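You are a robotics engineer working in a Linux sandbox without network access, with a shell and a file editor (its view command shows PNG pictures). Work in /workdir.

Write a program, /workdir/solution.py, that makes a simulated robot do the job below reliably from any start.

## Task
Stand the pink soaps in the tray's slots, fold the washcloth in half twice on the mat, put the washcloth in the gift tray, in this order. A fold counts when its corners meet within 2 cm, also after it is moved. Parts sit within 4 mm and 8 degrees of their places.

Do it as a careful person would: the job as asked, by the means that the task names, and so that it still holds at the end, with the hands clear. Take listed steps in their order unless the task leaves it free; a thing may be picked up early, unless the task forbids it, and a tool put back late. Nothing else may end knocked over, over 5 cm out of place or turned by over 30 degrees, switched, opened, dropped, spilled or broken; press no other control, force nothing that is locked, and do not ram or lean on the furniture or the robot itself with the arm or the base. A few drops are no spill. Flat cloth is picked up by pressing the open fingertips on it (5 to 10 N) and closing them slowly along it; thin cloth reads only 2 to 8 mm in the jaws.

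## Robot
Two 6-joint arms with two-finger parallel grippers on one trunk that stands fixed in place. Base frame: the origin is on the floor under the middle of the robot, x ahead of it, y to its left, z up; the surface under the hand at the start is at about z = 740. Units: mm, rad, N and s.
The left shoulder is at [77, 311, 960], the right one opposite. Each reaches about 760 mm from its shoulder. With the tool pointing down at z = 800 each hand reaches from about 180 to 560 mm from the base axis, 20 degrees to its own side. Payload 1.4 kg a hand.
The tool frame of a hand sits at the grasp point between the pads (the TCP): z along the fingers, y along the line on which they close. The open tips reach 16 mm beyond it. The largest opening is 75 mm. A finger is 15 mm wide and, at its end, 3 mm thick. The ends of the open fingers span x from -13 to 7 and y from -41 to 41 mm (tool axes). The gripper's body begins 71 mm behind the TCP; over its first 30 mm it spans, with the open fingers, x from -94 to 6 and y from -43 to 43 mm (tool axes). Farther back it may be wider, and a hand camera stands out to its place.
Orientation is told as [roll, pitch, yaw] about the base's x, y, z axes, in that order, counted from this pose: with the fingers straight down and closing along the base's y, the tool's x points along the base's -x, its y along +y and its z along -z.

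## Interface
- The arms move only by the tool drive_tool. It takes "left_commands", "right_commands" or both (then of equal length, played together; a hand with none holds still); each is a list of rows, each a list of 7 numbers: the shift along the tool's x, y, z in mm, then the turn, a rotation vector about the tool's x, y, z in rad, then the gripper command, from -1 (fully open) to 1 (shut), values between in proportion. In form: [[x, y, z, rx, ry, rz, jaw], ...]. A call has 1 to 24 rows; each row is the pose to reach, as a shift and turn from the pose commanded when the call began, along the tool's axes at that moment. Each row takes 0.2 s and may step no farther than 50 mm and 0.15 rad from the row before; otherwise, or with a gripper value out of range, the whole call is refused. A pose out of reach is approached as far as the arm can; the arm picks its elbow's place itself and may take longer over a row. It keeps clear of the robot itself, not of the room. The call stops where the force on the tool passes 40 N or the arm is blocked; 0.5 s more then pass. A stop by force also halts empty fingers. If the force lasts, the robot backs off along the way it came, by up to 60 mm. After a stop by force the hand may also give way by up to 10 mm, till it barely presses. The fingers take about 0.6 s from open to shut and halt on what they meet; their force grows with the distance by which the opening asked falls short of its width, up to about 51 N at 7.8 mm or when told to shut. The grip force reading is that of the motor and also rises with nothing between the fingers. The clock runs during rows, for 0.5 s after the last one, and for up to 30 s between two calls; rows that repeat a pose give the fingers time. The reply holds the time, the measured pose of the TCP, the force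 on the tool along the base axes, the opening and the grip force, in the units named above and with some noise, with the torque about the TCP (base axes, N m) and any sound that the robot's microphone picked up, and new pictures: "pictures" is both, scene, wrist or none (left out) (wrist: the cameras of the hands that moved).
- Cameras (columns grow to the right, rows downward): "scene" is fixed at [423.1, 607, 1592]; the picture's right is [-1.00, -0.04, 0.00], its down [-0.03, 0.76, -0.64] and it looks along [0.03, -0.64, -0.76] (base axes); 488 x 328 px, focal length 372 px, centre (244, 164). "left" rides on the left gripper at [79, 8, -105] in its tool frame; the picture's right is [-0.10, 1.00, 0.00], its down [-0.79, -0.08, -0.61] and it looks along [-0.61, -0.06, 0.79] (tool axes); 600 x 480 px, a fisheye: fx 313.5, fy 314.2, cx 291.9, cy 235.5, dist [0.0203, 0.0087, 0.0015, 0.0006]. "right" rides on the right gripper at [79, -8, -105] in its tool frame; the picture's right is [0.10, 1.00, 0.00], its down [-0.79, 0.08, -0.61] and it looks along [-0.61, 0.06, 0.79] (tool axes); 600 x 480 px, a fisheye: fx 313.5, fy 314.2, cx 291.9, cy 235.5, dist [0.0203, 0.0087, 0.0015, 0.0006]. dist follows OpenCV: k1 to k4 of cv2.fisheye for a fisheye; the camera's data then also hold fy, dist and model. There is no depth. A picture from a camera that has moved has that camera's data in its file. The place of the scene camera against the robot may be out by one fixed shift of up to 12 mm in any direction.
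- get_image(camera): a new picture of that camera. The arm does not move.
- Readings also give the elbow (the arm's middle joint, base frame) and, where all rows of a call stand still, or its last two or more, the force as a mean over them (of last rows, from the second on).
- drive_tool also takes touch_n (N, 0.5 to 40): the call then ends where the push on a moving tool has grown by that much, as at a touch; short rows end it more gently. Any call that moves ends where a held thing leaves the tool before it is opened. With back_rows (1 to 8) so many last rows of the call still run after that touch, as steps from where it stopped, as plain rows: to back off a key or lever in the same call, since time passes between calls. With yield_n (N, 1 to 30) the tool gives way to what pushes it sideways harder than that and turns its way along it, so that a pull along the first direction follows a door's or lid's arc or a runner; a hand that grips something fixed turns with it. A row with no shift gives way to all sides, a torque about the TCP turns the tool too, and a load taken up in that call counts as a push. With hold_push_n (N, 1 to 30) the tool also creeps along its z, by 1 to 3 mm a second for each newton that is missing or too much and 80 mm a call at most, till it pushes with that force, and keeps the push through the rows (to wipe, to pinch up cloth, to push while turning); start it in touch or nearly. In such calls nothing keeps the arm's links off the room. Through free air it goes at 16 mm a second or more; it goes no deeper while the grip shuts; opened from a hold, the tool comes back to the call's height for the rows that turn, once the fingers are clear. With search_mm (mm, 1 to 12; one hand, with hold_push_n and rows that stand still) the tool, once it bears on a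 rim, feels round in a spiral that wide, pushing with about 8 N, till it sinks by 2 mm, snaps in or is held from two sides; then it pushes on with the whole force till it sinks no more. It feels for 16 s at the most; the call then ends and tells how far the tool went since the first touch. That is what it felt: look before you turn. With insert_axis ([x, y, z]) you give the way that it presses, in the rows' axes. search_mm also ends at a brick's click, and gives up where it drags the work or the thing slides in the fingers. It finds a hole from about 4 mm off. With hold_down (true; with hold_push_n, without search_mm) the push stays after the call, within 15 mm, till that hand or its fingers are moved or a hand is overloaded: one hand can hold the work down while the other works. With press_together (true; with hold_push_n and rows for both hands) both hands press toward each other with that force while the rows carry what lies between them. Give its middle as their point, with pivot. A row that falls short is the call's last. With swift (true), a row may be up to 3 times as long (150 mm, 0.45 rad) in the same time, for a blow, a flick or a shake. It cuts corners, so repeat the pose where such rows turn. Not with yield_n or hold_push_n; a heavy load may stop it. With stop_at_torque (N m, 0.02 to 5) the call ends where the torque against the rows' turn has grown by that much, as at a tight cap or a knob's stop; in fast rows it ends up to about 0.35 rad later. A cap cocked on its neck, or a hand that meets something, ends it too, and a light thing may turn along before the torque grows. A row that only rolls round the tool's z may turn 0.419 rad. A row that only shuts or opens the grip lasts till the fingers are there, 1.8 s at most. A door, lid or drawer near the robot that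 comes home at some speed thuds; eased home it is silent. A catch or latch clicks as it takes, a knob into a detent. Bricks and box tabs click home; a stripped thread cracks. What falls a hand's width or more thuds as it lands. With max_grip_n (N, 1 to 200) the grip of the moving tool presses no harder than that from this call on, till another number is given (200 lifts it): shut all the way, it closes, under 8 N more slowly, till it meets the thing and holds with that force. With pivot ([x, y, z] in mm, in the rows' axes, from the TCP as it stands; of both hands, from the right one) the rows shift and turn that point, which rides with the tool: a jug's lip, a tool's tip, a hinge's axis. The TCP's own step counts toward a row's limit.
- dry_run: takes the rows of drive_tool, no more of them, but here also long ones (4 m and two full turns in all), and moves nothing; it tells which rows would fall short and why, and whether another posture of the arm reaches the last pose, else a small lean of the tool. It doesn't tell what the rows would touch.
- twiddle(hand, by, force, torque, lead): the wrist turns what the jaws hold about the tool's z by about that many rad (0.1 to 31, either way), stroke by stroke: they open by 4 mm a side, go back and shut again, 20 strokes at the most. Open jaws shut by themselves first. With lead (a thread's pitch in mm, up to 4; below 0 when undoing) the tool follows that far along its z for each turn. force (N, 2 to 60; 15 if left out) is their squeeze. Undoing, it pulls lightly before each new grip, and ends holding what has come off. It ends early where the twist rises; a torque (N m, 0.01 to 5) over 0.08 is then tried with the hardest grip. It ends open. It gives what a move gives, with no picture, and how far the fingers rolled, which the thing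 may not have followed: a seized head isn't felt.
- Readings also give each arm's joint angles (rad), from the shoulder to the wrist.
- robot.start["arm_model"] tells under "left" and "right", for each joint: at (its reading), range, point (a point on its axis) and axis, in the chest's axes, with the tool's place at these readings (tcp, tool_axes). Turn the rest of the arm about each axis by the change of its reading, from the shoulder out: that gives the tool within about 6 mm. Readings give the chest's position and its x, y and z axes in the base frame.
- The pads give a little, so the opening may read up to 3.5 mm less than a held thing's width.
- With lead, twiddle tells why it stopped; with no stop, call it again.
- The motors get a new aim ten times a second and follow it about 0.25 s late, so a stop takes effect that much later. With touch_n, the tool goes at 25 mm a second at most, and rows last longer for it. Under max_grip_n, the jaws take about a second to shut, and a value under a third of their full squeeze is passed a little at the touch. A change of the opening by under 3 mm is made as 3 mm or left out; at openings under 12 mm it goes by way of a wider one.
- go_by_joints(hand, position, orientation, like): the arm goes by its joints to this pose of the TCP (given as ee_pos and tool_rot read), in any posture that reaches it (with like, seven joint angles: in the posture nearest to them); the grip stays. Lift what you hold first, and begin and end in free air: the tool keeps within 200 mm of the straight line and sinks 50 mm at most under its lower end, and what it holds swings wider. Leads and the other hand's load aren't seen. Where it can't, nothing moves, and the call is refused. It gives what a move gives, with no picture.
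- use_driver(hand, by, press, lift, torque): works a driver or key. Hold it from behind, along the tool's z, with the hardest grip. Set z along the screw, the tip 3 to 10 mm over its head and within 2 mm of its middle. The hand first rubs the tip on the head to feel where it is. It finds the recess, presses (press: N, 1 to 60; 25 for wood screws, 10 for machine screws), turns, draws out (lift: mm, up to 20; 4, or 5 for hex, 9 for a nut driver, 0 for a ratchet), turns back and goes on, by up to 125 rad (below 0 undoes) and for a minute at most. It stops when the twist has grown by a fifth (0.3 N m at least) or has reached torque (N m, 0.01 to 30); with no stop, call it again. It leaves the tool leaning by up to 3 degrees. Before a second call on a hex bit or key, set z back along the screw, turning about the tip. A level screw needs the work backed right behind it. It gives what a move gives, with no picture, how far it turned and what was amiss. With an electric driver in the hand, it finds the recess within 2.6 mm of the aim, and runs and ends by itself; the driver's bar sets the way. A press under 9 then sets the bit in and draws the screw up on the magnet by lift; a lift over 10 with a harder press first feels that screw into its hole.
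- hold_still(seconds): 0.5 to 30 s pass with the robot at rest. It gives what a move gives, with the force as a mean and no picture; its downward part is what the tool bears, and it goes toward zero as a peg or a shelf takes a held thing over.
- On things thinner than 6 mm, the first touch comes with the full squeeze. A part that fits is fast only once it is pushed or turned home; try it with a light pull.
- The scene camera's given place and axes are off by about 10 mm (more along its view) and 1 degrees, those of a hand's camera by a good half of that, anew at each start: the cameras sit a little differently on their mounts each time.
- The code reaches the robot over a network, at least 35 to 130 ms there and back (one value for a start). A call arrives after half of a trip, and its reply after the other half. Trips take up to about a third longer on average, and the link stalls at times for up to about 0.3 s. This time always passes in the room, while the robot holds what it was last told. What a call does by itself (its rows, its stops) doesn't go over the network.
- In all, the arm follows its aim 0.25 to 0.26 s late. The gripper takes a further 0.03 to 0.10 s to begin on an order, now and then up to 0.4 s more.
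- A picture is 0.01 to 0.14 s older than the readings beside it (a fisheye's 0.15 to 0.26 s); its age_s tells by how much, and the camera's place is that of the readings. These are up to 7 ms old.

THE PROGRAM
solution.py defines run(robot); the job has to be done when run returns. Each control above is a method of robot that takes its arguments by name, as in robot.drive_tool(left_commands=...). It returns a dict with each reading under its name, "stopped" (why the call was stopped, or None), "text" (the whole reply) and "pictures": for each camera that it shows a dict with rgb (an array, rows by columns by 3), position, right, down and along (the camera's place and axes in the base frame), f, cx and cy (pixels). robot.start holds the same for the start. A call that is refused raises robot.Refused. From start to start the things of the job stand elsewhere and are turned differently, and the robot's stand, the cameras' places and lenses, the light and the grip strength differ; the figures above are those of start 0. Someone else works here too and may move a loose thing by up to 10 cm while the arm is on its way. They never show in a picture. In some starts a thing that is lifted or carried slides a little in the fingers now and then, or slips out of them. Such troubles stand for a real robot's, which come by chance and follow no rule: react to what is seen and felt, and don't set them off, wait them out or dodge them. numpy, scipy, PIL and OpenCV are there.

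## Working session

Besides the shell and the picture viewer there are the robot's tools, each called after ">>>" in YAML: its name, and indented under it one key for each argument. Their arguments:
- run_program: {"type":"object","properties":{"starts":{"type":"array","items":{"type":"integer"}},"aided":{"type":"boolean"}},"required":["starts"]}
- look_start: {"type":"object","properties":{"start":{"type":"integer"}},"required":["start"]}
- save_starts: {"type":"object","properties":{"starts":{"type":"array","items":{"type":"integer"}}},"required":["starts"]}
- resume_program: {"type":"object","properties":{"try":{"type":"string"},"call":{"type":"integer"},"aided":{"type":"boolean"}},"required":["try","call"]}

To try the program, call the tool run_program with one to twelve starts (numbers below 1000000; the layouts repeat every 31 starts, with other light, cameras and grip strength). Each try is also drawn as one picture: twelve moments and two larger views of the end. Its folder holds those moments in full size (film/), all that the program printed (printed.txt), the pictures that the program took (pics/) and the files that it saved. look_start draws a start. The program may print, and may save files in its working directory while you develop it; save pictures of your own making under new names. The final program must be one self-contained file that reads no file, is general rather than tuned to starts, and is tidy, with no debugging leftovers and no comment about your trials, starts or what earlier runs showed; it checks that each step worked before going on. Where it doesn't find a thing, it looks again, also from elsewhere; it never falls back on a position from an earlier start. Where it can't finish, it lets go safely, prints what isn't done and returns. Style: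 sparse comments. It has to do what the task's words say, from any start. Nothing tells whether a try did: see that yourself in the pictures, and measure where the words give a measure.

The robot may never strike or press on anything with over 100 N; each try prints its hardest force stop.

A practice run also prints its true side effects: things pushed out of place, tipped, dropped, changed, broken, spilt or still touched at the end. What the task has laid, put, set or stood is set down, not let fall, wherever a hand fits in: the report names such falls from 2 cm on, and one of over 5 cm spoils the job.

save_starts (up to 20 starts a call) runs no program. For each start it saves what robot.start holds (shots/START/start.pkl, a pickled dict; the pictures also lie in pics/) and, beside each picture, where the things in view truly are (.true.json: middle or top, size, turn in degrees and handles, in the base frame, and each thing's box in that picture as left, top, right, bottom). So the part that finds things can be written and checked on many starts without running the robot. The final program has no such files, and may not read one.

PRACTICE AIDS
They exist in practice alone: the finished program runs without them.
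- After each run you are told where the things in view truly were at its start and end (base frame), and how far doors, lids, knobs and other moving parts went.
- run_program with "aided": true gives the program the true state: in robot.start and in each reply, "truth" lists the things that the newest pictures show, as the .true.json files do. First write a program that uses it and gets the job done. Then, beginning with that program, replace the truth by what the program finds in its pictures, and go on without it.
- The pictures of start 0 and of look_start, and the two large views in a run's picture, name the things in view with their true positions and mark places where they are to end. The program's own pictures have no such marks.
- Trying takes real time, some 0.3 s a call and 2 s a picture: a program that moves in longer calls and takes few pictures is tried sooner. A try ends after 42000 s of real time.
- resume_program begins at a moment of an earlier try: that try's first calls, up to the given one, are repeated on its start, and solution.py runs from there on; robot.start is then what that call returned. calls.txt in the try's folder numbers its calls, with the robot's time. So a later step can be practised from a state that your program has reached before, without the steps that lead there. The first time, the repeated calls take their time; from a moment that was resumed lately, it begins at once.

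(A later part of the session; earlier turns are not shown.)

```bash
cd /workdir && cat src/a_geometry.py src/b_vision.py
```

```text
"""Stand the soaps in the tray, spread the washcloth, fold it twice and lay it in the tray.

Lengths are in mm and angles in rad; a pose is a pair (position, rotation matrix) in the base frame.
"""
import itertools

import cv2
import numpy as np
from scipy import ndimage

TABLE_Z = 740.0
MAT_Z = 742.0
MAT_HALF = 170.0
TRAY_HALF = np.array([130.0, 104.0])
TRAY_HEIGHT = 30.0
TRAY_FLOOR = 5.0
SLOT_X = 94.0
SLOT_YS = (-75.0, -25.0, 25.0, 75.0)
SLOT_HALF = np.array([28.0, 13.0])
BED_X = -34.0
BED_HALF = np.array([90.0, 98.0])
SOAP_HALF = np.array([27.0, 12.0, 27.0])
FINGER_REACH = 16.0
FULL_OPENING = 75.0

UP = np.array([0.0, 0.0, 1.0])
TOOL_DOWN = np.diag([-1.0, 1.0, -1.0])


class Trouble(Exception):
    """A step could not be done."""


# ---------------------------------------------------------------- geometry

def rot(vector):
    return cv2.Rodrigues(np.asarray(vector, float))[0]


def rotvec(R):
    return cv2.Rodrigues(np.ascontiguousarray(R, float))[0].ravel()


def rot_x(a):
    c, s = np.cos(a), np.sin(a)
    return np.array([[1, 0, 0], [0, c, -s], [0, s, c]])


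def rot_y(a):
    c, s = np.cos(a), np.sin(a)
    return np.array([[c, 0, s], [0, 1, 0], [-s, 0, c]])


def rot_z(a):
    c, s = np.cos(a), np.sin(a)
    return np.array([[c, -s, 0], [s, c, 0], [0, 0, 1]])


def norm(v):
    return np.linalg.norm(v, axis=-1)


def unit(v):
    v = np.asarray(v, float)
    return v / np.maximum(norm(v), 1e-9)[..., None]


def wrap(a, period=2 * np.pi):
    return (a + period / 2) % period - period / 2


def heading(v):
    return np.arctan2(v[1], v[0])


def at_height(p, z):
    return np.array([p[0], p[1], z], float)


def hand_turn(yaw, lean=0.0):
    """Fingers down, turned by yaw, their tips swung by lean away from the camera's side."""
    return rot_z(yaw) @ rot_y(-lean) @ TOOL_DOWN


def compose(a, b):
    return a[0] + a[1] @ b[0], a[1] @ b[1]


def inverse(a):
    return -a[1].T @ a[0], a[1].T


def shifted(pose, by):
    return pose[0] + by, pose[1]


def blend(a, b, t):
    return a[0] + t * (b[0] - a[0]), rot(t * rotvec(b[1] @ a[1].T)) @ a[1]


def to_world(pose, points):
    return np.asarray(points, float) @ pose[1].T + pose[0]


def to_local(pose, points):
    return (np.asarray(points, float) - pose[0]) @ pose[1]


def twist(axis, through, about):
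    return np.r_[np.cross(axis, about - through), axis]


def frame_twists(pose, about):
    """How a point and its axes move with shifts and turns along the axes of pose."""
    return [np.r_[a, 0, 0, 0] for a in pose[1].T] + [twist(a, pose[0], about) for a in pose[1].T]


# ---------------------------------------------------------------- arm kinematics

SIDE = {"left": 1, "right": -1}
JOINT_LOW = np.array([-2.583, -1.535, 0.40, -1.535, 0.035, -2.059])
JOINT_HIGH = np.array([3.019, 2.059, 3.054, 1.535, 3.106, 2.059])
UPPER_ARM, FOREARM, WRIST_LINK = 264.0, np.array([245.0, 0.0, 60.0]), 74.0
WRIST_TO_TCP = np.array([44.0, 0.0, 166.3])
FLANGE = np.array([[0.0, 0.0, 1.0], [0.0, 1.0, 0.0], [-1.0, 0.0, 0.0]])


def arm_base(side):
    return np.array([60.0, 300.0 * side, 960.0])


def chain(side, q):
    """The tool's pose, a point on each joint's axis, and the axes."""
    R = rot_z(-side * q[0])
    axes = [-side * UP] + [R[:, 1]] * 3
    points = [arm_base(side), arm_base(side) + 20 * R[:, 0]]
    for angle, link in zip((q[1], q[2] - np.pi / 2, q[3]), (UPPER_ARM * UP, FOREARM, [WRIST_LINK, 0, 0])):
        R = R @ rot_y(angle)
        points.append(points[-1] + R @ link)
    axes.append(side * R[:, 2])
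    R = R @ rot_z(side * (q[4] - np.pi / 2))
    axes.append(-side * R[:, 0])
    R = R @ rot_x(-side * q[5]) @ FLANGE
    return (points[-1] + R @ WRIST_TO_TCP, R), np.array(points + points[-1:]), np.array(axes)


def solve_joints(side, pose):
    """Elbow-up joint angles for a pose, regardless of their limits; None beyond the arm's length."""
    wrist = pose[0] - pose[1] @ WRIST_TO_TCP - arm_base(side)
    azimuth = heading(wrist)
    M = rot_z(-azimuth) @ pose[1] @ FLANGE.T
    pitch = np.arctan2(-M[2, 0], M[0, 0])
    r = np.hypot(wrist[0], wrist[1]) - 20 - WRIST_LINK * np.cos(pitch)
    z = wrist[2] + WRIST_LINK * np.sin(pitch)
    fore = np.hypot(FOREARM[0], FOREARM[2])
    cosine = (r * r + z * z - UPPER_ARM ** 2 - fore ** 2) / (2 * UPPER_ARM * fore)
    if abs(cosine) > 1:
        return None
    bend = np.arccos(cosine)
    q2 = np.arctan2(r, z) - np.arctan2(fore * np.sin(bend), UPPER_ARM + fore * np.cos(bend))
    q3 = bend + np.arctan2(FOREARM[2], FOREARM[0])
    return np.array([-side * azimuth, q2, q3, pitch - q2 - q3 + np.pi / 2,
                     np.pi / 2 + side * np.arcsin(np.clip(M[1, 0], -1, 1)),
                     -side * np.arctan2(-M[1, 2], M[1, 1])])


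def joint_margin(q):
    return -1.0 if q is None else float(min((q - JOINT_LOW).min(), (JOINT_HIGH - q).min()))


# ---------------------------------------------------------------- pictures

def sample(image, pixels):
    pixels = np.asarray(pixels, np.float32)
    shape = pixels.shape[:-1]
    out = cv2.remap(image, pixels.reshape(-1, shape[-1], 2), None, cv2.INTER_LINEAR,
                    borderMode=cv2.BORDER_CONSTANT, borderValue=0)
    return out.reshape(shape + image.shape[2:])


def disc(radius):
    return cv2.getStructuringElement(cv2.MORPH_ELLIPSE, (2 * int(radius) + 1,) * 2)


def ramp(x, low, high):
    return np.clip((x - low) / (high - low), 0, 1).astype(np.float32)


def given_pose(picture):
    axes = np.array([picture["right"], picture["down"], picture["along"]], float).T
    return np.array(picture["position"], float), rot(rotvec(axes))


class Grid:
    """A level raster over the table, indexed by x and then y."""

    def __init__(self, centre, half, step):
        self.step = step
        self.origin = np.asarray(centre[:2], float) - half
        self.shape = tuple(np.round(2 * np.broadcast_to(half, 2) / step).astype(int) + 1)
        self.xy = self.origin + step * np.moveaxis(np.indices(self.shape), 0, -1)

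    def points(self, z):
        return np.dstack([self.xy, np.broadcast_to(float(z), self.shape)])

    def place(self, index):
        return self.origin + self.step * np.asarray(index, float)

    def read(self, image, points):
        index = (np.asarray(points)[..., :2] - self.origin) / self.step
        return sample(image.astype(np.float32), np.atleast_2d(index[..., ::-1])).reshape(index.shape[:-1])

    def box(self, pose, half):
        local = to_local(pose, self.points(pose[0][2]))
        return (np.abs(local[..., :2]) <= half[:2]).all(-1)


class View:
    """A picture with its camera's pose. red and blue are log colour ratios against green, zero on the table."""

    def __init__(self, picture, pose, white=None, hidden=None):
        self.pose = pose
        self.focal = np.array([picture["f"], picture.get("fy", picture["f"])], float)
        self.centre = np.array([picture["cx"], picture["cy"]], float)
        self.dist = picture.get("dist")
        rgb = picture["rgb"].astype(np.float32)
        smooth = np.log(cv2.GaussianBlur(rgb, (0, 0), 0.8) + 2)
        chroma = smooth[..., [0, 2]] - smooth[..., 1:2]
        self.rgb = cv2.GaussianBlur(rgb, (0, 0), 0.5)
        self.grey = self.rgb.mean(2)
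        self.level = np.percentile(self.grey, 85)
        self.white = self.table_colour(chroma) if white is None else white
        self.red, self.blue = np.moveaxis((chroma - self.white).astype(np.float32), 2, 0)
        self.open = np.ones_like(self.grey) if hidden is None else (~hidden).astype(np.float32)
        self.open[self.grey < 0.06 * self.level] = 0
        self.lit = ramp(self.grey, 0.1 * self.level, 0.2 * self.level)

    def table_colour(self, chroma):
        pixels = self.project(Grid((500, -50), np.array([250, 450]), 8).points(TABLE_Z))
        grey, colour = sample(self.grey, pixels).ravel(), sample(chroma, pixels).reshape(-1, 2)
        plain = (grey > 5) & (colour[:, 1] > -0.35) & (colour[:, 0] - colour[:, 1] < 0.45)
        return np.median(colour[plain & (grey >= np.percentile(grey[plain], 60))], axis=0)

    def bend(self, angle):
        k, s = self.dist, angle * angle
        return 1 + s * (k[0] + s * (k[1] + s * (k[2] + s * k[3])))

    def project(self, points):
        X = to_local(self.pose, points)
        if self.dist is None:
            return X[..., :2] / np.maximum(X[..., 2:], 1e-3) * self.focal + self.centre
        radius = norm(X[..., :2]) + 1e-9
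        angle = np.arctan2(radius, X[..., 2])
        return X[..., :2] * (angle * self.bend(angle) / radius)[..., None] * self.focal + self.centre

    def rays(self, pixels):
        m = (np.asarray(pixels, float) - self.centre) / self.focal
        radius = norm(m) + 1e-9
        angle = np.arctan(radius)
        if self.dist is not None:
            for _ in range(8):
                angle = radius / self.bend(angle)
        local = np.concatenate([m * (np.sin(angle) / radius)[..., None], np.cos(angle)[..., None]], -1)
        return local @ self.pose[1].T

    def on_plane(self, pixels, z):
        rays = self.rays(pixels)
        return self.pose[0] + rays * ((z - self.pose[0][2]) / np.minimum(rays[..., 2], -1e-3))[..., None]

    def look_up(self, image, points):
        return sample(image, self.project(points))

    def sees(self, points):
        return self.look_up(self.open, points) > 0.9

    def wood(self):
        hue = -self.blue / np.maximum(self.red, 0.02)
        return ramp(self.red, 0.1, 0.16) * ramp(hue, 0.8, 1.1) * ramp(-hue, -2.7, -2.3) * self.lit

    def yellow(self):
        return ramp(-self.blue, 0.22, 0.34) * ramp(-self.blue - 2.4 * self.red, -0.04, 0.04) * self.lit

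    def green(self):
        return ramp(-self.red, 0.14, 0.22) * self.lit

    def pink(self):
        return ramp(self.red + 0.8 * self.blue, 0.05, 0.13) * ramp(self.red, 0.08, 0.14) * self.lit

    def plain(self):
        return ramp(-np.abs(self.red + 0.02), -0.13, -0.08) * ramp(-np.abs(self.blue), -0.18, -0.12) * self.lit


# ---------------------------------------------------------------- fitting outlines

def outline(corners, step, inset=2.0):
    """Points along a closed outline, and its direction at each."""
    points, directions = [], []
    for a, b in zip(corners, np.roll(corners, -1, axis=0)):
        length = norm(b - a)
        along = np.linspace(inset, length - inset, max(int(length / step), 2))
        points.append(a + along[:, None] * (b - a) / length)
        directions.append(np.tile((b - a) / length, (len(along), 1)))
    return np.vstack(points), np.vstack(directions)


def level_outline(centre, half, step):
    """Points round a level rectangle, with the direction along it and the one out of it."""
    corners = np.array([[1, -1, 0], [1, 1, 0], [-1, 1, 0], [-1, -1, 0]]) * [half[0], half[1], 0] + centre
    points, along = outline(corners.astype(float), step, 2.5)
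    return points, along, np.cross(along, UP)


def mat_model(eye):
    points, along, out = level_outline([0, 0, 0], [MAT_HALF] * 2, 6)
    points[((eye - points) * out).sum(1) > 0, 2] -= 1.5
    return [(points, along, out, is_mat_edge)]


def tray_model(eye):
    points, along, out = level_outline([0, 0, TRAY_HEIGHT], TRAY_HALF, 5)
    points[((eye - points) * out).sum(1) > 0, 2] = 0
    slots = [level_outline([SLOT_X, y, TRAY_HEIGHT], SLOT_HALF, 3) for y in SLOT_YS]
    return [(points, along, out, is_tray_edge), (*map(np.vstack, zip(*slots)), is_slot_edge)]


def soap_model(eye):
    """The edges between a face that is turned to the eye and one that is not."""
    points, along, out = [], [], []
    for axis, a, b in itertools.product(range(3), (-1, 1), (-1, 1)):
        first, second, direction = np.roll(np.eye(3), -axis - 1, axis=0)
        middle = (a * first + b * second) * SOAP_HALF
        if (a * first @ (eye - middle) > 0) != (b * second @ (eye - middle) > 0):
            for t in np.arange(2 - SOAP_HALF[axis], SOAP_HALF[axis] - 1.9, 1.25):
                points.append(middle + t * direction)
                along.append(direction)
                out.append(a * first + b * second)
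    return [(np.array(points), np.array(along), np.array(out), is_soap_edge)]


def is_mat_edge(inside, outside):
    ratio = np.log((outside.grey + 1e-3) / (inside.grey + 1e-3))
    return ((ratio > 0.2) & (ratio < 1.0) & (inside.grey > 0.22) & (np.abs(inside.red + 0.06) < 0.07)
            & (np.abs(inside.blue - 0.02) < 0.11) & (np.abs(outside.red) < 0.07) & (np.abs(outside.blue) < 0.12))


def is_wood(side):
    return (side.red > 0.12) & (side.blue < -0.9 * side.red) & (side.blue > -2.6 * side.red)


def is_tray_edge(inside, outside):
    return is_wood(inside) & (outside.red < 0.09) & (outside.blue > -0.17) & (outside.grey > 0.25)


def is_slot_edge(inside, outside):
    return is_wood(outside) & (inside.red > 0.08) & (inside.blue < -0.6 * inside.red) & (outside.grey > 1.12 * inside.grey)


def is_soap_edge(inside, outside):
    pink_inside, pink_outside = (side.red + 0.8 * side.blue for side in (inside, outside))
    return (pink_inside > 0.07) & (pink_outside < 0.06) & (outside.soap < 0.5) & (outside.grey > 0.2) & (inside.grey > 0.15)


class Shades:
    def __init__(self, values):
        self.grey, self.red, self.blue, self.soap = np.moveaxis(values, -1, 0)


def soap_mask(view, distance):
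    """The soaps with their pale stripes filled in, as seen from that far."""
    radius = np.clip(5.5 * view.focal[0] / distance, 2, 16)
    return cv2.morphologyEx(view.pink(), cv2.MORPH_CLOSE, disc(radius))


def trace_edges(view, layers, points, along, out, test, reach):
    """For each model point: the outward normal in the picture, the edge's offset along it, whether one was found."""
    pixels = view.project(points)
    tangent = unit(view.project(points + 0.5 * along) - pixels)
    normal = tangent[:, ::-1] * [1, -1]
    normal *= np.sign(((view.project(points + 0.5 * out) - pixels) * normal).sum(1))[:, None]
    line = pixels[:, None] + np.arange(-reach - 4, reach + 5)[None, :, None] * normal[:, None]
    profile = [sum(sample(layer, line + s * tangent[:, None]) for s in (-1.2, 0, 1.2)) / 3 for layer in layers]
    colour, shades, clear = profile
    slope = norm(colour[:, 4:-2] - colour[:, 2:-4])
    before, here, after = slope[:, :-2], slope[:, 1:-1], slope[:, 2:]
    good = (here >= before) & (here > after) & (here > 0.3 * norm(colour[:, 7:-1] - colour[:, 1:-7]))
    good &= test(Shades(shades[:, 1:-7]), Shades(shades[:, 7:-1])) & (np.minimum(clear[:, 1:-7], clear[:, 7:-1]) > 0.99)
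    offsets = np.arange(-reach, reach + 1)
    merit = good * here * np.exp(-(offsets / reach) ** 2)
    best = (np.arange(len(points)), merit.argmax(1))
    a, b, c = before[best], here[best], after[best]
    offset = offsets[best[1]] + np.clip(0.5 * (a - c) / np.minimum(a - 2 * b + c, -1e-9), -0.5, 0.5)
    return normal, offset, merit[best] > 0, clear[:, reach + 4] > 0.99


class Fit:
    """A model laid onto the edges in some views. The guess is trusted within sigmas along the given axes."""

    def __init__(self, views, model, guess, sigmas, reaches, axes=np.eye(3)):
        self.pose = guess
        turn = np.kron(np.eye(2), axes)
        prior = turn @ np.diag(np.asarray(sigmas, float) ** -2) @ turn.T
        layers = []
        for view in views:
            soap = soap_mask(view, norm(view.pose[0] - guess[0])) if model is soap_model else 0 * view.grey
            layers.append((view.rgb, np.dstack([view.grey / view.level, view.red, view.blue, soap]).astype(np.float32), view.open))
        for reach in reaches:
            rows, offsets = self.measure(views, layers, model, reach)
            drift = np.r_[self.pose[0] - guess[0], rotvec(self.pose[1] @ guess[1].T)]
            step = np.zeros(6)
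            for scale in (reach, reach / 2, reach / 4, reach / 6, reach / 8):
                weights = 1 / (1 + ((offsets - rows @ step) / max(scale, 0.5)) ** 2) / max(reach / 3, 1) ** 2
                self.information = rows.T @ (rows * weights[:, None])
                step = np.linalg.solve(self.information + prior, rows.T @ (weights * offsets) - prior @ drift)
            self.pose = self.pose[0] + step[:3], rot(step[3:]) @ self.pose[1]
        self.support = int((np.abs(offsets - rows @ step) < 1.0).sum())
        self.spread = np.sqrt(np.diag(np.linalg.inv(self.information + prior)))

    def measure(self, views, layers, model, reach):
        rows, offsets, self.in_sight = [], [], 0
        self.marks = []  #dev
        for view, layer in zip(views, layers):
            for points, along, out, test in model(to_local(self.pose, view.pose[0])):
                points, along, out = to_world(self.pose, points), along @ self.pose[1].T, out @ self.pose[1].T
                normal, offset, found, in_sight = trace_edges(view, layer, points, along, out, test, reach)
                pixels = view.project(points)
                slope = np.stack([((view.project(points + 0.1 * e) - pixels) * normal).sum(1) for e in np.eye(3)], 1) / 0.1
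                rows.append(np.hstack([slope, np.cross(points - self.pose[0], slope)])[found])
                offsets.append(offset[found])
                self.in_sight += int(in_sight.sum())
                self.marks.append((view, pixels, pixels + offset[:, None] * normal, found))  #dev
        return np.vstack(rows), np.concatenate(offsets)


# ---------------------------------------------------------------- finding things

WORK_AREA = ((470, -130), np.array([400, 640]))


def match_shape(grid, images, template, radius, turns):
    """The best score at each cell, and the turn that gives it. template(x, y) gives one weight map per image."""
    span = np.arange(-int(radius / grid.step), int(radius / grid.step) + 1) * grid.step
    X, Y = np.meshgrid(span, span, indexing="ij")
    best, best_turn = np.full(grid.shape, -np.inf), np.zeros(grid.shape)
    for turn in turns:
        c, s = np.cos(turn), np.sin(turn)
        weights = template(c * X + s * Y, c * Y - s * X)
        score = sum(cv2.filter2D(image.astype(np.float32), -1, weight.astype(np.float32), borderType=cv2.BORDER_CONSTANT)
                    for image, weight in zip(images, weights))
        best_turn[score > best] = turn
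        best = np.maximum(best, score)
    return best, best_turn


def share(region):
    return region / max(region.sum(), 1)


def box_distance(x, y, half):
    return np.maximum(np.abs(x) - half[0], np.abs(y) - half[1])


def peaks(grid, score, turn, z, count, apart):
    score = score.copy()
    for _ in range(count):
        index = np.unravel_index(score.argmax(), score.shape)
        yield score[index], (at_height(grid.place(index), z), rot_z(turn[index]))
        score[norm(grid.xy - grid.place(index)) < apart] = -np.inf


def find_mat(view):
    """The mat's fit in one view, its x axis leading away from the robot; None if it doesn't show."""
    grid = Grid(*WORK_AREA, 6)
    points = grid.points(MAT_Z)
    plain = view.look_up(view.plain() * view.open, points)
    shade = np.log(np.maximum(view.look_up(view.grey, points), 1) / view.level)
    teal = plain * ramp(-view.look_up(cv2.blur(view.red, (5, 5)), points), 0.015, 0.04) * ramp(shade, -1.6, -1.3)
    bright = plain * ramp(shade, -0.65, -0.3)

    def template(x, y):
        d = box_distance(x, y, [MAT_HALF] * 2)
        inner, outer = share((d < 0) & (d > -20)), share((d > 0) & (d < 20))
        return inner - outer, outer - inner, 2 * share(d < 0)

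    score, turn = match_shape(grid, [teal, bright, view.look_up(view.yellow(), points)], template, 275, np.arange(0, np.pi / 2, 0.05))
    fits = []
    for _, (centre, R) in peaks(grid, score, turn, MAT_Z, 3, 50):
        guess = centre, rot_z(heading(centre) + wrap(heading(R[:, 0]) - heading(centre), np.pi / 2))
        scale = view.focal[0] / norm(view.pose[0] - centre)
        reaches = [max(int(r * scale), 3) for r in (40, 28, 18, 10, 6, 3, 3)]
        fits.append(Fit([view], mat_model, guess, [30, 30, 25, 0.07, 0.07, 0.1], reaches))
    fit = max(fits, key=lambda f: f.support)
    return fit if fit.support >= 70 else None


def find_tray(views):
    """The tray's fit in some views; None if it doesn't show."""
    grid = Grid(*WORK_AREA, 5)
    woods, darks, seen = [], [], []
    for view in views:
        wood, top = view.wood(), grid.points(TABLE_Z + TRAY_HEIGHT)
        covered = view.look_up(np.maximum(1 - view.lit * view.open, view.pink()), top)
        seen.append(view.look_up(np.ones_like(wood), top) * (1 - covered))
        woods.append(np.minimum(view.look_up(wood, top), view.look_up(np.maximum(wood, 1 - view.lit), grid.points(TABLE_Z + 3))))
        shade = np.log(view.look_up(view.grey, top) + 2)
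        darks.append(ramp(cv2.morphologyEx(shade, cv2.MORPH_BLACKHAT, disc(4)), 0.1, 0.4) * view.look_up(np.maximum(wood, 1 - view.lit), top))
    total = np.maximum(sum(seen), 1)
    wood = sum(s * (2 * w - 1) for s, w in zip(seen, woods)) / total
    dark = sum(s * d for s, d in zip(seen, darks)) / total

    def template(x, y):
        d = box_distance(x, y, TRAY_HALF)
        slots = np.any([box_distance(x - SLOT_X, y - slot, SLOT_HALF) < 0 for slot in SLOT_YS], axis=0)
        return share(d < 0) - 0.7 * share((d > 0) & (d < 25)), share(slots) - share((d < 0) & (x > 55) & ~slots)

    score, turn = match_shape(grid, [wood, dark], template, 200, np.arange(0, 2 * np.pi, 0.07))
    guesses = [compose(pose, (np.zeros(3), rot_z(flip))) for _, pose in peaks(grid, score, turn, TABLE_Z, 2, 80) for flip in (0, np.pi)]
    fit = max((Fit(views, tray_model, guess, [15, 15, 3, 0.015, 0.015, 0.1], (8, 5, 4, 3, 3)) for guess in guesses), key=lambda f: f.support)
    return fit if fit.support >= max(100, 0.3 * fit.in_sight) else None


def fingertips(greys):
    """The pixels of the two open fingertips and the mask of the gripper, from pictures at various poses."""
    grey = np.percentile(greys, 80, axis=0).astype(np.float32)
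    local = cv2.GaussianBlur(cv2.dilate(grey, disc(45)), (0, 0), 10)
    dark = cv2.morphologyEx((grey < 0.5 * np.minimum(local, np.percentile(grey, 70))).astype(np.uint8), cv2.MORPH_OPEN, disc(1))
    labels, _ = ndimage.label(dark)
    height, width = grey.shape
    gripper = labels == np.bincount(labels[-60:, width // 3:2 * width // 3].ravel())[1:].argmax() + 1
    tips = []
    for first, last in ((width // 5, width // 2), (width // 2, 4 * width // 5)):
        top = np.nonzero(gripper[:, first:last].any(1))[0][0]
        rows, columns = np.nonzero(gripper[top:top + 4, first:last])
        tips.append([first + columns.mean(), top + rows.mean()])
    return np.array(tips), gripper
```

```bash
cd /workdir && cat src/c_robot.py
```

```text
# ---------------------------------------------------------------- the arms

JOINT_LAG = np.array([3.7, 10.0, 5.5, 4.0, 5.5, 6.0]) * 1e-3
OPEN_TIPS = np.array([[5.7, -39.0, 13.5], [5.7, 39.0, 13.5]])
# An arm's errors: shift and turn of its base, joint offsets, shift and turn of its camera, play of its first joint.
ERROR_SIGMAS = np.r_[12, 6, 4, [0.012] * 3, 0.01, 0.02, 0.02, 0.05, 0.015, 0.04, [6] * 3, [0.009] * 3, 0.003]
HAND_BALLS = np.array([[-3, 0, 0, 16], [-15, 0, -25, 28], [-28, 0, -55, 40], [-24, 0, -88, 44], [-64, 0, -88, 44],
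                       [-44, 0, -125, 42], [-44, 0, -166, 38], [20, 0, -105, 16], [50, 0, -105, 16], [80, 0, -105, 24]], float)


def pose_of(vector):
    return vector[:3], rot(vector[3:6])


class Arm:
    """One arm. Joint angles are as the motors read them, poses are where the hand truly is."""

    def __init__(self, name, start):
        self.name, self.side = name, SIDE[name]
        self.errors = np.zeros(len(ERROR_SIGMAS))
        self.way = np.zeros(6)
        self.white = self.hidden = self.tips = None
        self.read(start)
        self.jaw = self.width
        self.mounts = []

    def read(self, reply):
        q = np.delete(reply[self.name + "_joint angles"], 2)
        roll, pitch, yaw = reply[self.name + "_tool_rot"]
        (p, R), points, axes = chain(self.side, q)
        miss = np.r_[reply[self.name + "_ee_pos"] - p, rotvec(rot_z(yaw) @ rot_y(pitch) @ rot_x(roll) @ TOOL_DOWN @ R.T)]
        weight = np.repeat([1 / 0.1, 1 / 0.0015], 3)
        J = np.vstack([np.cross(axes, p - points).T, axes.T]) * weight[:, None]
        self.q = q + np.linalg.solve(J.T @ J + np.eye(6) / 0.0008 ** 2, J.T @ (miss * weight))
        self.width = reply[self.name + "_width"]
        self.force = np.array(reply.get(self.name + "_mean force", reply[self.name + "_force"]), float)

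    def base_error(self):
        shift, turn = pose_of(self.errors)
        return arm_base(self.side) + shift - turn @ arm_base(self.side), turn

    def offsets(self, way):
        return self.errors[6:12] + np.r_[self.errors[18] * way, np.zeros(5)]

    def pose_at(self, q, way=0.0):
        return compose(self.base_error(), chain(self.side, q + self.offsets(way))[0])

    @property
    def pose(self):
        return self.pose_at(self.q, self.way[0])

    def joints(self, pose, way=0.0):
        q = solve_joints(self.side, compose(inverse(self.base_error()), pose))
        return None if q is None else q - self.offsets(way)

    def margin(self, pose):
        return joint_margin(self.joints(pose))

    def body(self, q):
        """Balls that cover the arm, the hand and its camera: centres and radii."""
        tool, joints, _ = chain(self.side, q)
        links = [np.linspace(a, b, n) for a, b, n in zip(joints[1:], joints[2:], (5, 7, 3))]
        centres = np.vstack(links + [to_world(tool, HAND_BALLS[:, :3])])
        return to_world(self.base_error(), centres), np.r_[[45] * 5, [38] * 10, HAND_BALLS[:, 3]]

    def mount(self):
        shifts, turns = zip(*self.mounts)
        return np.mean(shifts, axis=0), rot(np.mean([rotvec(R @ turns[0].T) for R in turns], axis=0)) @ turns[0]

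    def eye(self):
        """The camera's pose in the tool's frame."""
        return compose(self.mount(), pose_of(self.errors[12:18]))

    def camera_pose(self, given, q, way):
        on_tool = compose(inverse(chain(self.side, q)[0]), given)
        return compose(self.pose_at(q, way), compose(on_tool, pose_of(self.errors[12:18])))

    def error_twists(self, camera, q, way, about):
        """How a point that rides with the camera moves with each of the arm's errors."""
        _, points, axes = chain(self.side, q + self.offsets(way))
        joints = [twist(a, p, about) for a, p in zip(axes, points)]
        base = frame_twists((arm_base(self.side), np.eye(3)), about)
        return np.array(base + joints + frame_twists(camera, about) + [way * joints[0]]).T

    def rows(self, path, jaws):
        """drive_tool rows for a joint path, led ahead by what friction holds the joints back."""
        back = inverse(chain(self.side, self.q + JOINT_LAG * self.way)[0])
        rows, last = [], self.q
        for q, jaw in zip(path, jaws):
            self.way = np.clip(self.way + (q - last) / 0.0015, -1, 1)
            p, R = compose(back, chain(self.side, q + JOINT_LAG * self.way)[0])
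            rows.append([*p, *rotvec(R), jaw_command(jaw)])
            last = q
        return rows


def jaw_command(width):
    return float(np.clip(1 - 2 * width / FULL_OPENING, -1, 1))


def pace(paths, step):
    """Resample joint paths of equal length into rows of at most step mm that ease in and out."""
    effort = np.zeros(len(next(iter(paths.values()))) - 1)
    for arm, path in paths.items():
        poses = [chain(arm.side, q)[0] for q in path]
        for i, (a, b) in enumerate(zip(poses, poses[1:])):
            turn = max(norm(rotvec(b[1] @ a[1].T)), np.abs(path[i + 1] - path[i]).max())
            effort[i] = max(effort[i], norm(b[0] - a[0]) / step, turn / min(0.11, 0.006 * step), 1e-6)
    done = np.r_[0, np.cumsum(effort)]
    speeds = np.ones(int(np.ceil(done[-1] + (1.0 if done[-1] > 2.5 else 0))))
    speeds[[0, -1]] = 0.5
    marks = np.cumsum(speeds) / speeds.sum() * done[-1]
    return {arm: np.array([np.interp(marks, done, joint) for joint in np.transpose(path)]).T for arm, path in paths.items()}


class Rig:
    """The robot's two arms and three cameras."""

    def __init__(self, robot):
        self.robot = robot
        self.left, self.right = self.arms = [Arm(name, robot.start) for name in SIDE]
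        self.scene_pose = given_pose(self.picture("scene"))
        self.scene_white = None
        for arm in self.arms:
            arm.mounts.append(compose(inverse(chain(arm.side, arm.q)[0]), given_pose(self.picture(arm.name))))

    def other(self, arm):
        return self.left if arm is self.right else self.right

    def gap(self, joints):
        """The room between the two arms at these joint angles; an arm that isn't named stays where it is."""
        (a, radii), (b, _) = (arm.body(joints.get(arm, arm.q)) for arm in self.arms)
        return (norm(a[:, None] - b) - radii[:, None] - radii).min()

    def call(self, control, **arguments):
        reply = getattr(self.robot, control)(**arguments)
        _T['n'] += 1; _T['t'] = reply.get('time_s', _T['t']); _T['truth'] = reply.get('truth') or _T.get('truth')  #dev
        if reply['stopped'] or 'reach' in reply['text'] or 'sound' in reply['text']: note('  !', [l for l in reply['text'].split('\n') if not l.startswith(('left_', 'right_', 'chest', 'time', 'left joints', 'right joints'))])  #dev
        if "left_ee_pos" in reply:
            for arm in self.arms:
                arm.read(reply)
        return reply

    def play(self, paths, jaws=None, **options):
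        """Play joint rows, with an opening for each if given; False if the robot stopped on the way."""
        count = len(next(iter(paths.values())))
        size = int(np.ceil(count / np.ceil(count / 24)))
        for first in range(0, count, size):
            part, commands = slice(first, first + size), {}
            for arm, path in paths.items():
                widths = (jaws or {}).get(arm, [arm.jaw] * count)[part]
                commands[arm.name + "_commands"] = arm.rows(path[part], widths)
                arm.jaw = widths[-1]
            if self.call("drive_tool", **commands, **options)["stopped"]:
                return False
        return True

    def nudge(self, shifts, jaws=None, **options):
        """Rows that shift the commanded poses along the base axes, whatever the hands have got to."""
        commands = {}
        for arm, rows in shifts.items():
            widths = (jaws or {}).get(arm, [arm.jaw] * len(rows))
            commands[arm.name + "_commands"] = [[*(np.asarray(s, float) @ arm.pose[1]), 0, 0, 0, jaw_command(w)] for s, w in zip(rows, widths)]
            arm.jaw = widths[-1]
        return self.call("drive_tool", **commands, **options)

    def set_jaws(self, widths, rows=3, **options):
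        """Bring the openings to these widths evenly over so many rows."""
        jaws = {arm: np.r_[np.linspace(max(arm.jaw, arm.width), w, rows + 1)[1:], w] for arm, w in widths.items()}
        return self.nudge({arm: np.zeros((rows + 1, 3)) for arm in widths}, jaws, **options)

    def follow(self, routes, step=25.0, **options):
        """Move the hands in straight lines through lists of poses of equal length."""
        paths = {}
        for arm, poses in routes.items():
            stops = [arm.pose] + list(poses)
            dense = [blend(a, b, t) for a, b in zip(stops, stops[1:]) for t in np.linspace(0, 1, 9)[1:]]
            path = [arm.joints(pose) for pose in dense]
            if min(map(joint_margin, path)) < -0.1:
                raise Trouble("a place is out of the %s arm's reach" % arm.name)
            way = np.sign(path[-1][0] - arm.q[0]) if abs(path[-1][0] - arm.q[0]) > 0.004 else arm.way[0]
            path[-1] = arm.joints(dense[-1], way)
            paths[arm] = np.array([arm.q] + path)
        return self.play(pace(paths, step), **options)

    def settle(self, goals, tolerance=1.0, tries=4):
        """Creep up on poses till the readings agree with them."""
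        for _ in range(tries):
            off = {arm: pose for arm, pose in goals.items()
                   if max(norm(arm.pose[0] - pose[0]), 60 * norm(rotvec(arm.pose[1] @ pose[1].T))) > tolerance}
            if not off or not self.follow({arm: [pose] for arm, pose in off.items()}):
                break

    def swing(self, goals, floor=850.0, jaws=None):
        """Travel by the joints, in an arc where the straight way would bring a hand or its camera below floor."""
        t = np.linspace(0, 1, 25)[:, None]
        paths = {}
        for arm, q in goals.items():
            def lowest(joints):
                return to_world(arm.pose_at(joints), [[0, 0, 0], arm.eye()[0] + [0, 0, 5], [-94, 0, -71]])[:, 2].min()

            limit = min(floor, lowest(arm.q) - 2, lowest(q) - 2)
            for arc in np.arange(0, 0.8, 0.04):
                paths[arm] = arm.q + t * (q - arm.q) - arc * np.sin(np.pi * t) * [0, 1, 0, 0, 0, 0]
                if min(map(lowest, paths[arm])) >= limit:
                    break
        for arm, width in (jaws or {}).items():
            arm.jaw = width
        return self.play(pace(paths, 36.0))

    def rest_joints(self, arm):
        yaw = 0.45 * arm.side
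        return solve_joints(arm.side, (arm_base(arm.side) + rot_z(yaw) @ [200, 0, 40], hand_turn(yaw, 0.15)))

    def park(self, *arms):
        goals = {arm: self.rest_joints(arm) for arm in arms if np.abs(arm.q - self.rest_joints(arm)).max() > 0.1}
        if goals:
            self.swing(goals, 880)

    def picture(self, camera):
        return self.call("get_image", camera=camera)["pictures"][camera]

    def view(self, arm):
        picture = self.picture(arm.name)
        pose = arm.camera_pose(given_pose(picture), arm.q, arm.way[0])
        return View(picture, pose, arm.white, self.hidden_by_fingers(arm, picture, pose))

    def hidden_by_fingers(self, arm, picture, pose):
        if arm.hidden is None:
            return None
        hidden = arm.hidden.astype(np.uint8)
        lens = View(picture, arm.eye(), arm.white)
        hidden[:int(lens.project([0, 0, -68])[1]) - 25] = 0
        for sign in (-1, 1):
            gap = max(arm.width, 0) / 2
            corners = [[x, sign * (gap + thick), z] for z, xs, thicks in FINGER_SECTIONS for x in xs for thick in thicks]
            edges = [np.linspace(a, b, 6) for a, b in itertools.combinations(np.array(corners, float), 2)]
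            cv2.fillConvexPoly(hidden, cv2.convexHull(np.int32(lens.project(np.vstack(edges)))), 1)
        return cv2.dilate(hidden, disc(2)) > 0

    def scene_view(self):
        return View(self.picture("scene"), self.scene_pose, self.scene_white)


FINGER_SECTIONS = ((FINGER_REACH, (-8, 7), (0, 3)), (-68, (-70, 7), (0, 19)))


# ---------------------------------------------------------------- calibration

class Survey:
    """Finds the arms' and cameras' errors, and the mat, from how the mat looks at various poses of the hands."""

    def __init__(self, rig):
        self.rig = rig
        self.sights = []
        self.mat = self.first_mat = None

    def run(self):
        rig = self.rig
        rig.set_jaws({arm: FULL_OPENING for arm in rig.arms}, 1)
        rig.park(*rig.arms)
        self.mat = self.first_mat = self.locate_mat()
        for arm in rig.arms:
            self.tour(arm)
            rig.park(arm)
        self.align_scene()
        return self.mat

    def locate_mat(self):
        rig = self.rig
        fit = find_mat(rig.scene_view())
        for arm, yaw in itertools.product(rig.arms, (0.6, 0.0)):
            if fit is None:
                turn = -arm.side * yaw
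                rig.swing({arm: solve_joints(arm.side, (arm_base(arm.side) + rot_z(turn) @ [300, 0, 70], hand_turn(turn, 0.15)))})
                fit = find_mat(rig.view(arm))
                rig.park(arm)
        if fit is None:
            raise Trouble("the mat was not found")
        return at_height(fit.pose[0], MAT_Z), rot_z(heading(fit.pose[1][:, 0]))

    def outlooks(self, arm, count):
        """Joint angles, as unlike as possible, at which the camera has the mat in sight; in the order of a short tour."""
        random = np.random.default_rng(0)
        options = []
        for _ in range(2500):
            yaw, lean, roll, height = random.uniform([-2, -0.35, -0.45, 885], [2, 0.75, 0.45, 1010])
            R = hand_turn(yaw - 0.6 * arm.side, lean) @ rot_x(roll)
            aim = R @ [-0.33, 0, 0.94]
            eye = self.mat[0] + [*random.uniform(-50, 50, 2), 0] - aim * (height + (R @ arm.eye()[0])[2] - MAT_Z) / -aim[2]
            pose = eye - R @ arm.eye()[0], R
            q = arm.joints(pose)
            if joint_margin(q) > 0.12 and aim[2] < -0.6 and eye[2] > 900 and pose[0][0] > 240 and abs(q[5]) < 1.5 and q[0] > -0.3:
                options.append(q)
        if len(options) < count:
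            raise Trouble("the %s hand can't get a view of the mat" % arm.name)
        options = np.array(options)
        chosen = [options[norm(options - np.median(options, axis=0)).argmin()]]
        while len(chosen) < count:
            chosen.append(options[norm((options[:, None] - chosen) * [1.5, 1, 1, 1, 1.5, 0.6]).min(1).argmax()])
        order, left = [chosen[0]], chosen[1:]
        while left:
            order.append(left.pop(int(np.argmin([np.abs(q - order[-1]).max() for q in left]))))
        return order

    def tour(self, arm):
        rig, shots = self.rig, []
        for q in self.outlooks(arm, 9):
            rig.swing({arm: q}, 875)
            picture = rig.picture(arm.name)
            shots.append((picture, arm.q, arm.way[0]))
            arm.mounts.append(compose(inverse(chain(arm.side, arm.q)[0]), given_pose(picture)))
        keep('tour_' + arm.name, shots)  #dev
        self.digest(arm, shots)

    def digest(self, arm, shots):
        views = [View(picture, given_pose(picture)) for picture, _, _ in shots]
        arm.white = np.median([view.white for view in views], axis=0)
        arm.tips, gripper = fingertips([view.grey / view.level for view in views])
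        arm.hidden = cv2.dilate(gripper.astype(np.uint8), disc(2)) > 0
        arm.lens = views[0]
        for reaches in (None, (12, 8, 5, 3, 3)):
            self.sights = [sight for sight in self.sights if sight[0] is not arm]
            for picture, q, way in shots:
                view = View(picture, arm.camera_pose(given_pose(picture), q, way), arm.white, arm.hidden)
                fit = find_mat(view) if reaches is None else Fit([view], mat_model, self.mat, [8, 8, 8, 0.03, 0.03, 0.03], reaches)
                if fit is not None and fit.support >= 70 and norm(fit.pose[0] - self.mat[0]) < 90:
                    self.sights.append((arm, given_pose(picture), q, way, compose(inverse(view.pose), fit.pose), fit.information))
                if reaches is None and sum(sight[0] is arm for sight in self.sights) >= 4:
                    break
            if sum(sight[0] is arm for sight in self.sights) < 4:
                raise Trouble("the %s hand's camera doesn't show the mat" % arm.name)
            self.solve()
        note(arm.name, 'errors', arm.errors[:3], np.degrees(arm.errors[3:12]), arm.errors[12:15], np.degrees(arm.errors[15:]), 'misfits', np.array(self.misfits), 'mat', self.mat[0], np.degrees(heading(self.mat[1][:, 0])))  #dev

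    def solve(self):
        arms, size = self.rig.arms, len(ERROR_SIGMAS)
        prior = np.r_[ERROR_SIGMAS, ERROR_SIGMAS, 30, 30, 0.05] ** -2
        for iteration in range(10):
            drift = np.r_[arms[0].errors, arms[1].errors, (self.mat[0] - self.first_mat[0])[:2], rotvec(self.mat[1] @ self.first_mat[1].T)[2]]
            H, b = np.diag(prior), prior * drift
            self.misfits = []  #dev
            for arm, given, q, way, relative, information in self.sights:
                camera = arm.camera_pose(given, q, way)
                centre, R = compose(camera, relative)
                miss = np.r_[centre - self.mat[0], rotvec(R @ self.mat[1].T)]
                miss[5] = wrap(miss[5], np.pi / 2)
                shake = np.array(frame_twists(camera, centre)).T * np.repeat([0.35, 0.0008], 3)
                W = np.linalg.inv(shake @ shake.T + 0.4 ** 2 * np.linalg.inv(information + np.diag(np.repeat([1e-4, 1.0], 3))))
                self.misfits.append(np.sqrt(miss @ W @ miss))  #dev
                W = W / (1 + miss @ W @ miss / (16 + 1e4 * 0.2 ** iteration))
                J = np.zeros((6, len(prior)))
                J[:, arms.index(arm) * size + np.arange(size)] = arm.error_twists(camera, q, way, centre)
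                J[[0, 1, 5], [-3, -2, -1]] = -1
                H, b = H + J.T @ W @ J, b + J.T @ W @ miss
            for index, arm in enumerate(arms):
                if arm.tips is not None:
                    miss = self.tip_miss(arm, np.zeros(6))
                    J = np.zeros((4, len(prior)))
                    J[:, index * size + np.arange(12, 18)] = np.array([self.tip_miss(arm, 1e-4 * e) - miss for e in np.eye(6)]).T / 1e-4
                    weight = 0.3 / (1 + miss @ miss / (25 + 1e4 * 0.2 ** iteration))
                    H, b = H + weight * J.T @ J, b + weight * J.T @ miss
            step = -np.linalg.solve(H, b)
            for index, arm in enumerate(arms):
                arm.errors = arm.errors + step[index * size:(index + 1) * size]
            self.mat = self.mat[0] + [*step[-3:-1], 0], rot_z(step[-1]) @ self.mat[1]

    def tip_miss(self, arm, change):
        arm.lens.pose = compose(arm.mount(), pose_of(arm.errors[12:18] + change))
        return (arm.lens.project(OPEN_TIPS) - arm.tips).ravel()

    def align_scene(self):
        view = self.rig.scene_view()
        fit = find_mat(view)
        self.rig.scene_white = view.white
        if fit is not None and norm(fit.pose[0] - self.mat[0]) < 90:
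            self.rig.scene_pose = compose(self.mat, compose(inverse(fit.pose), view.pose))
```

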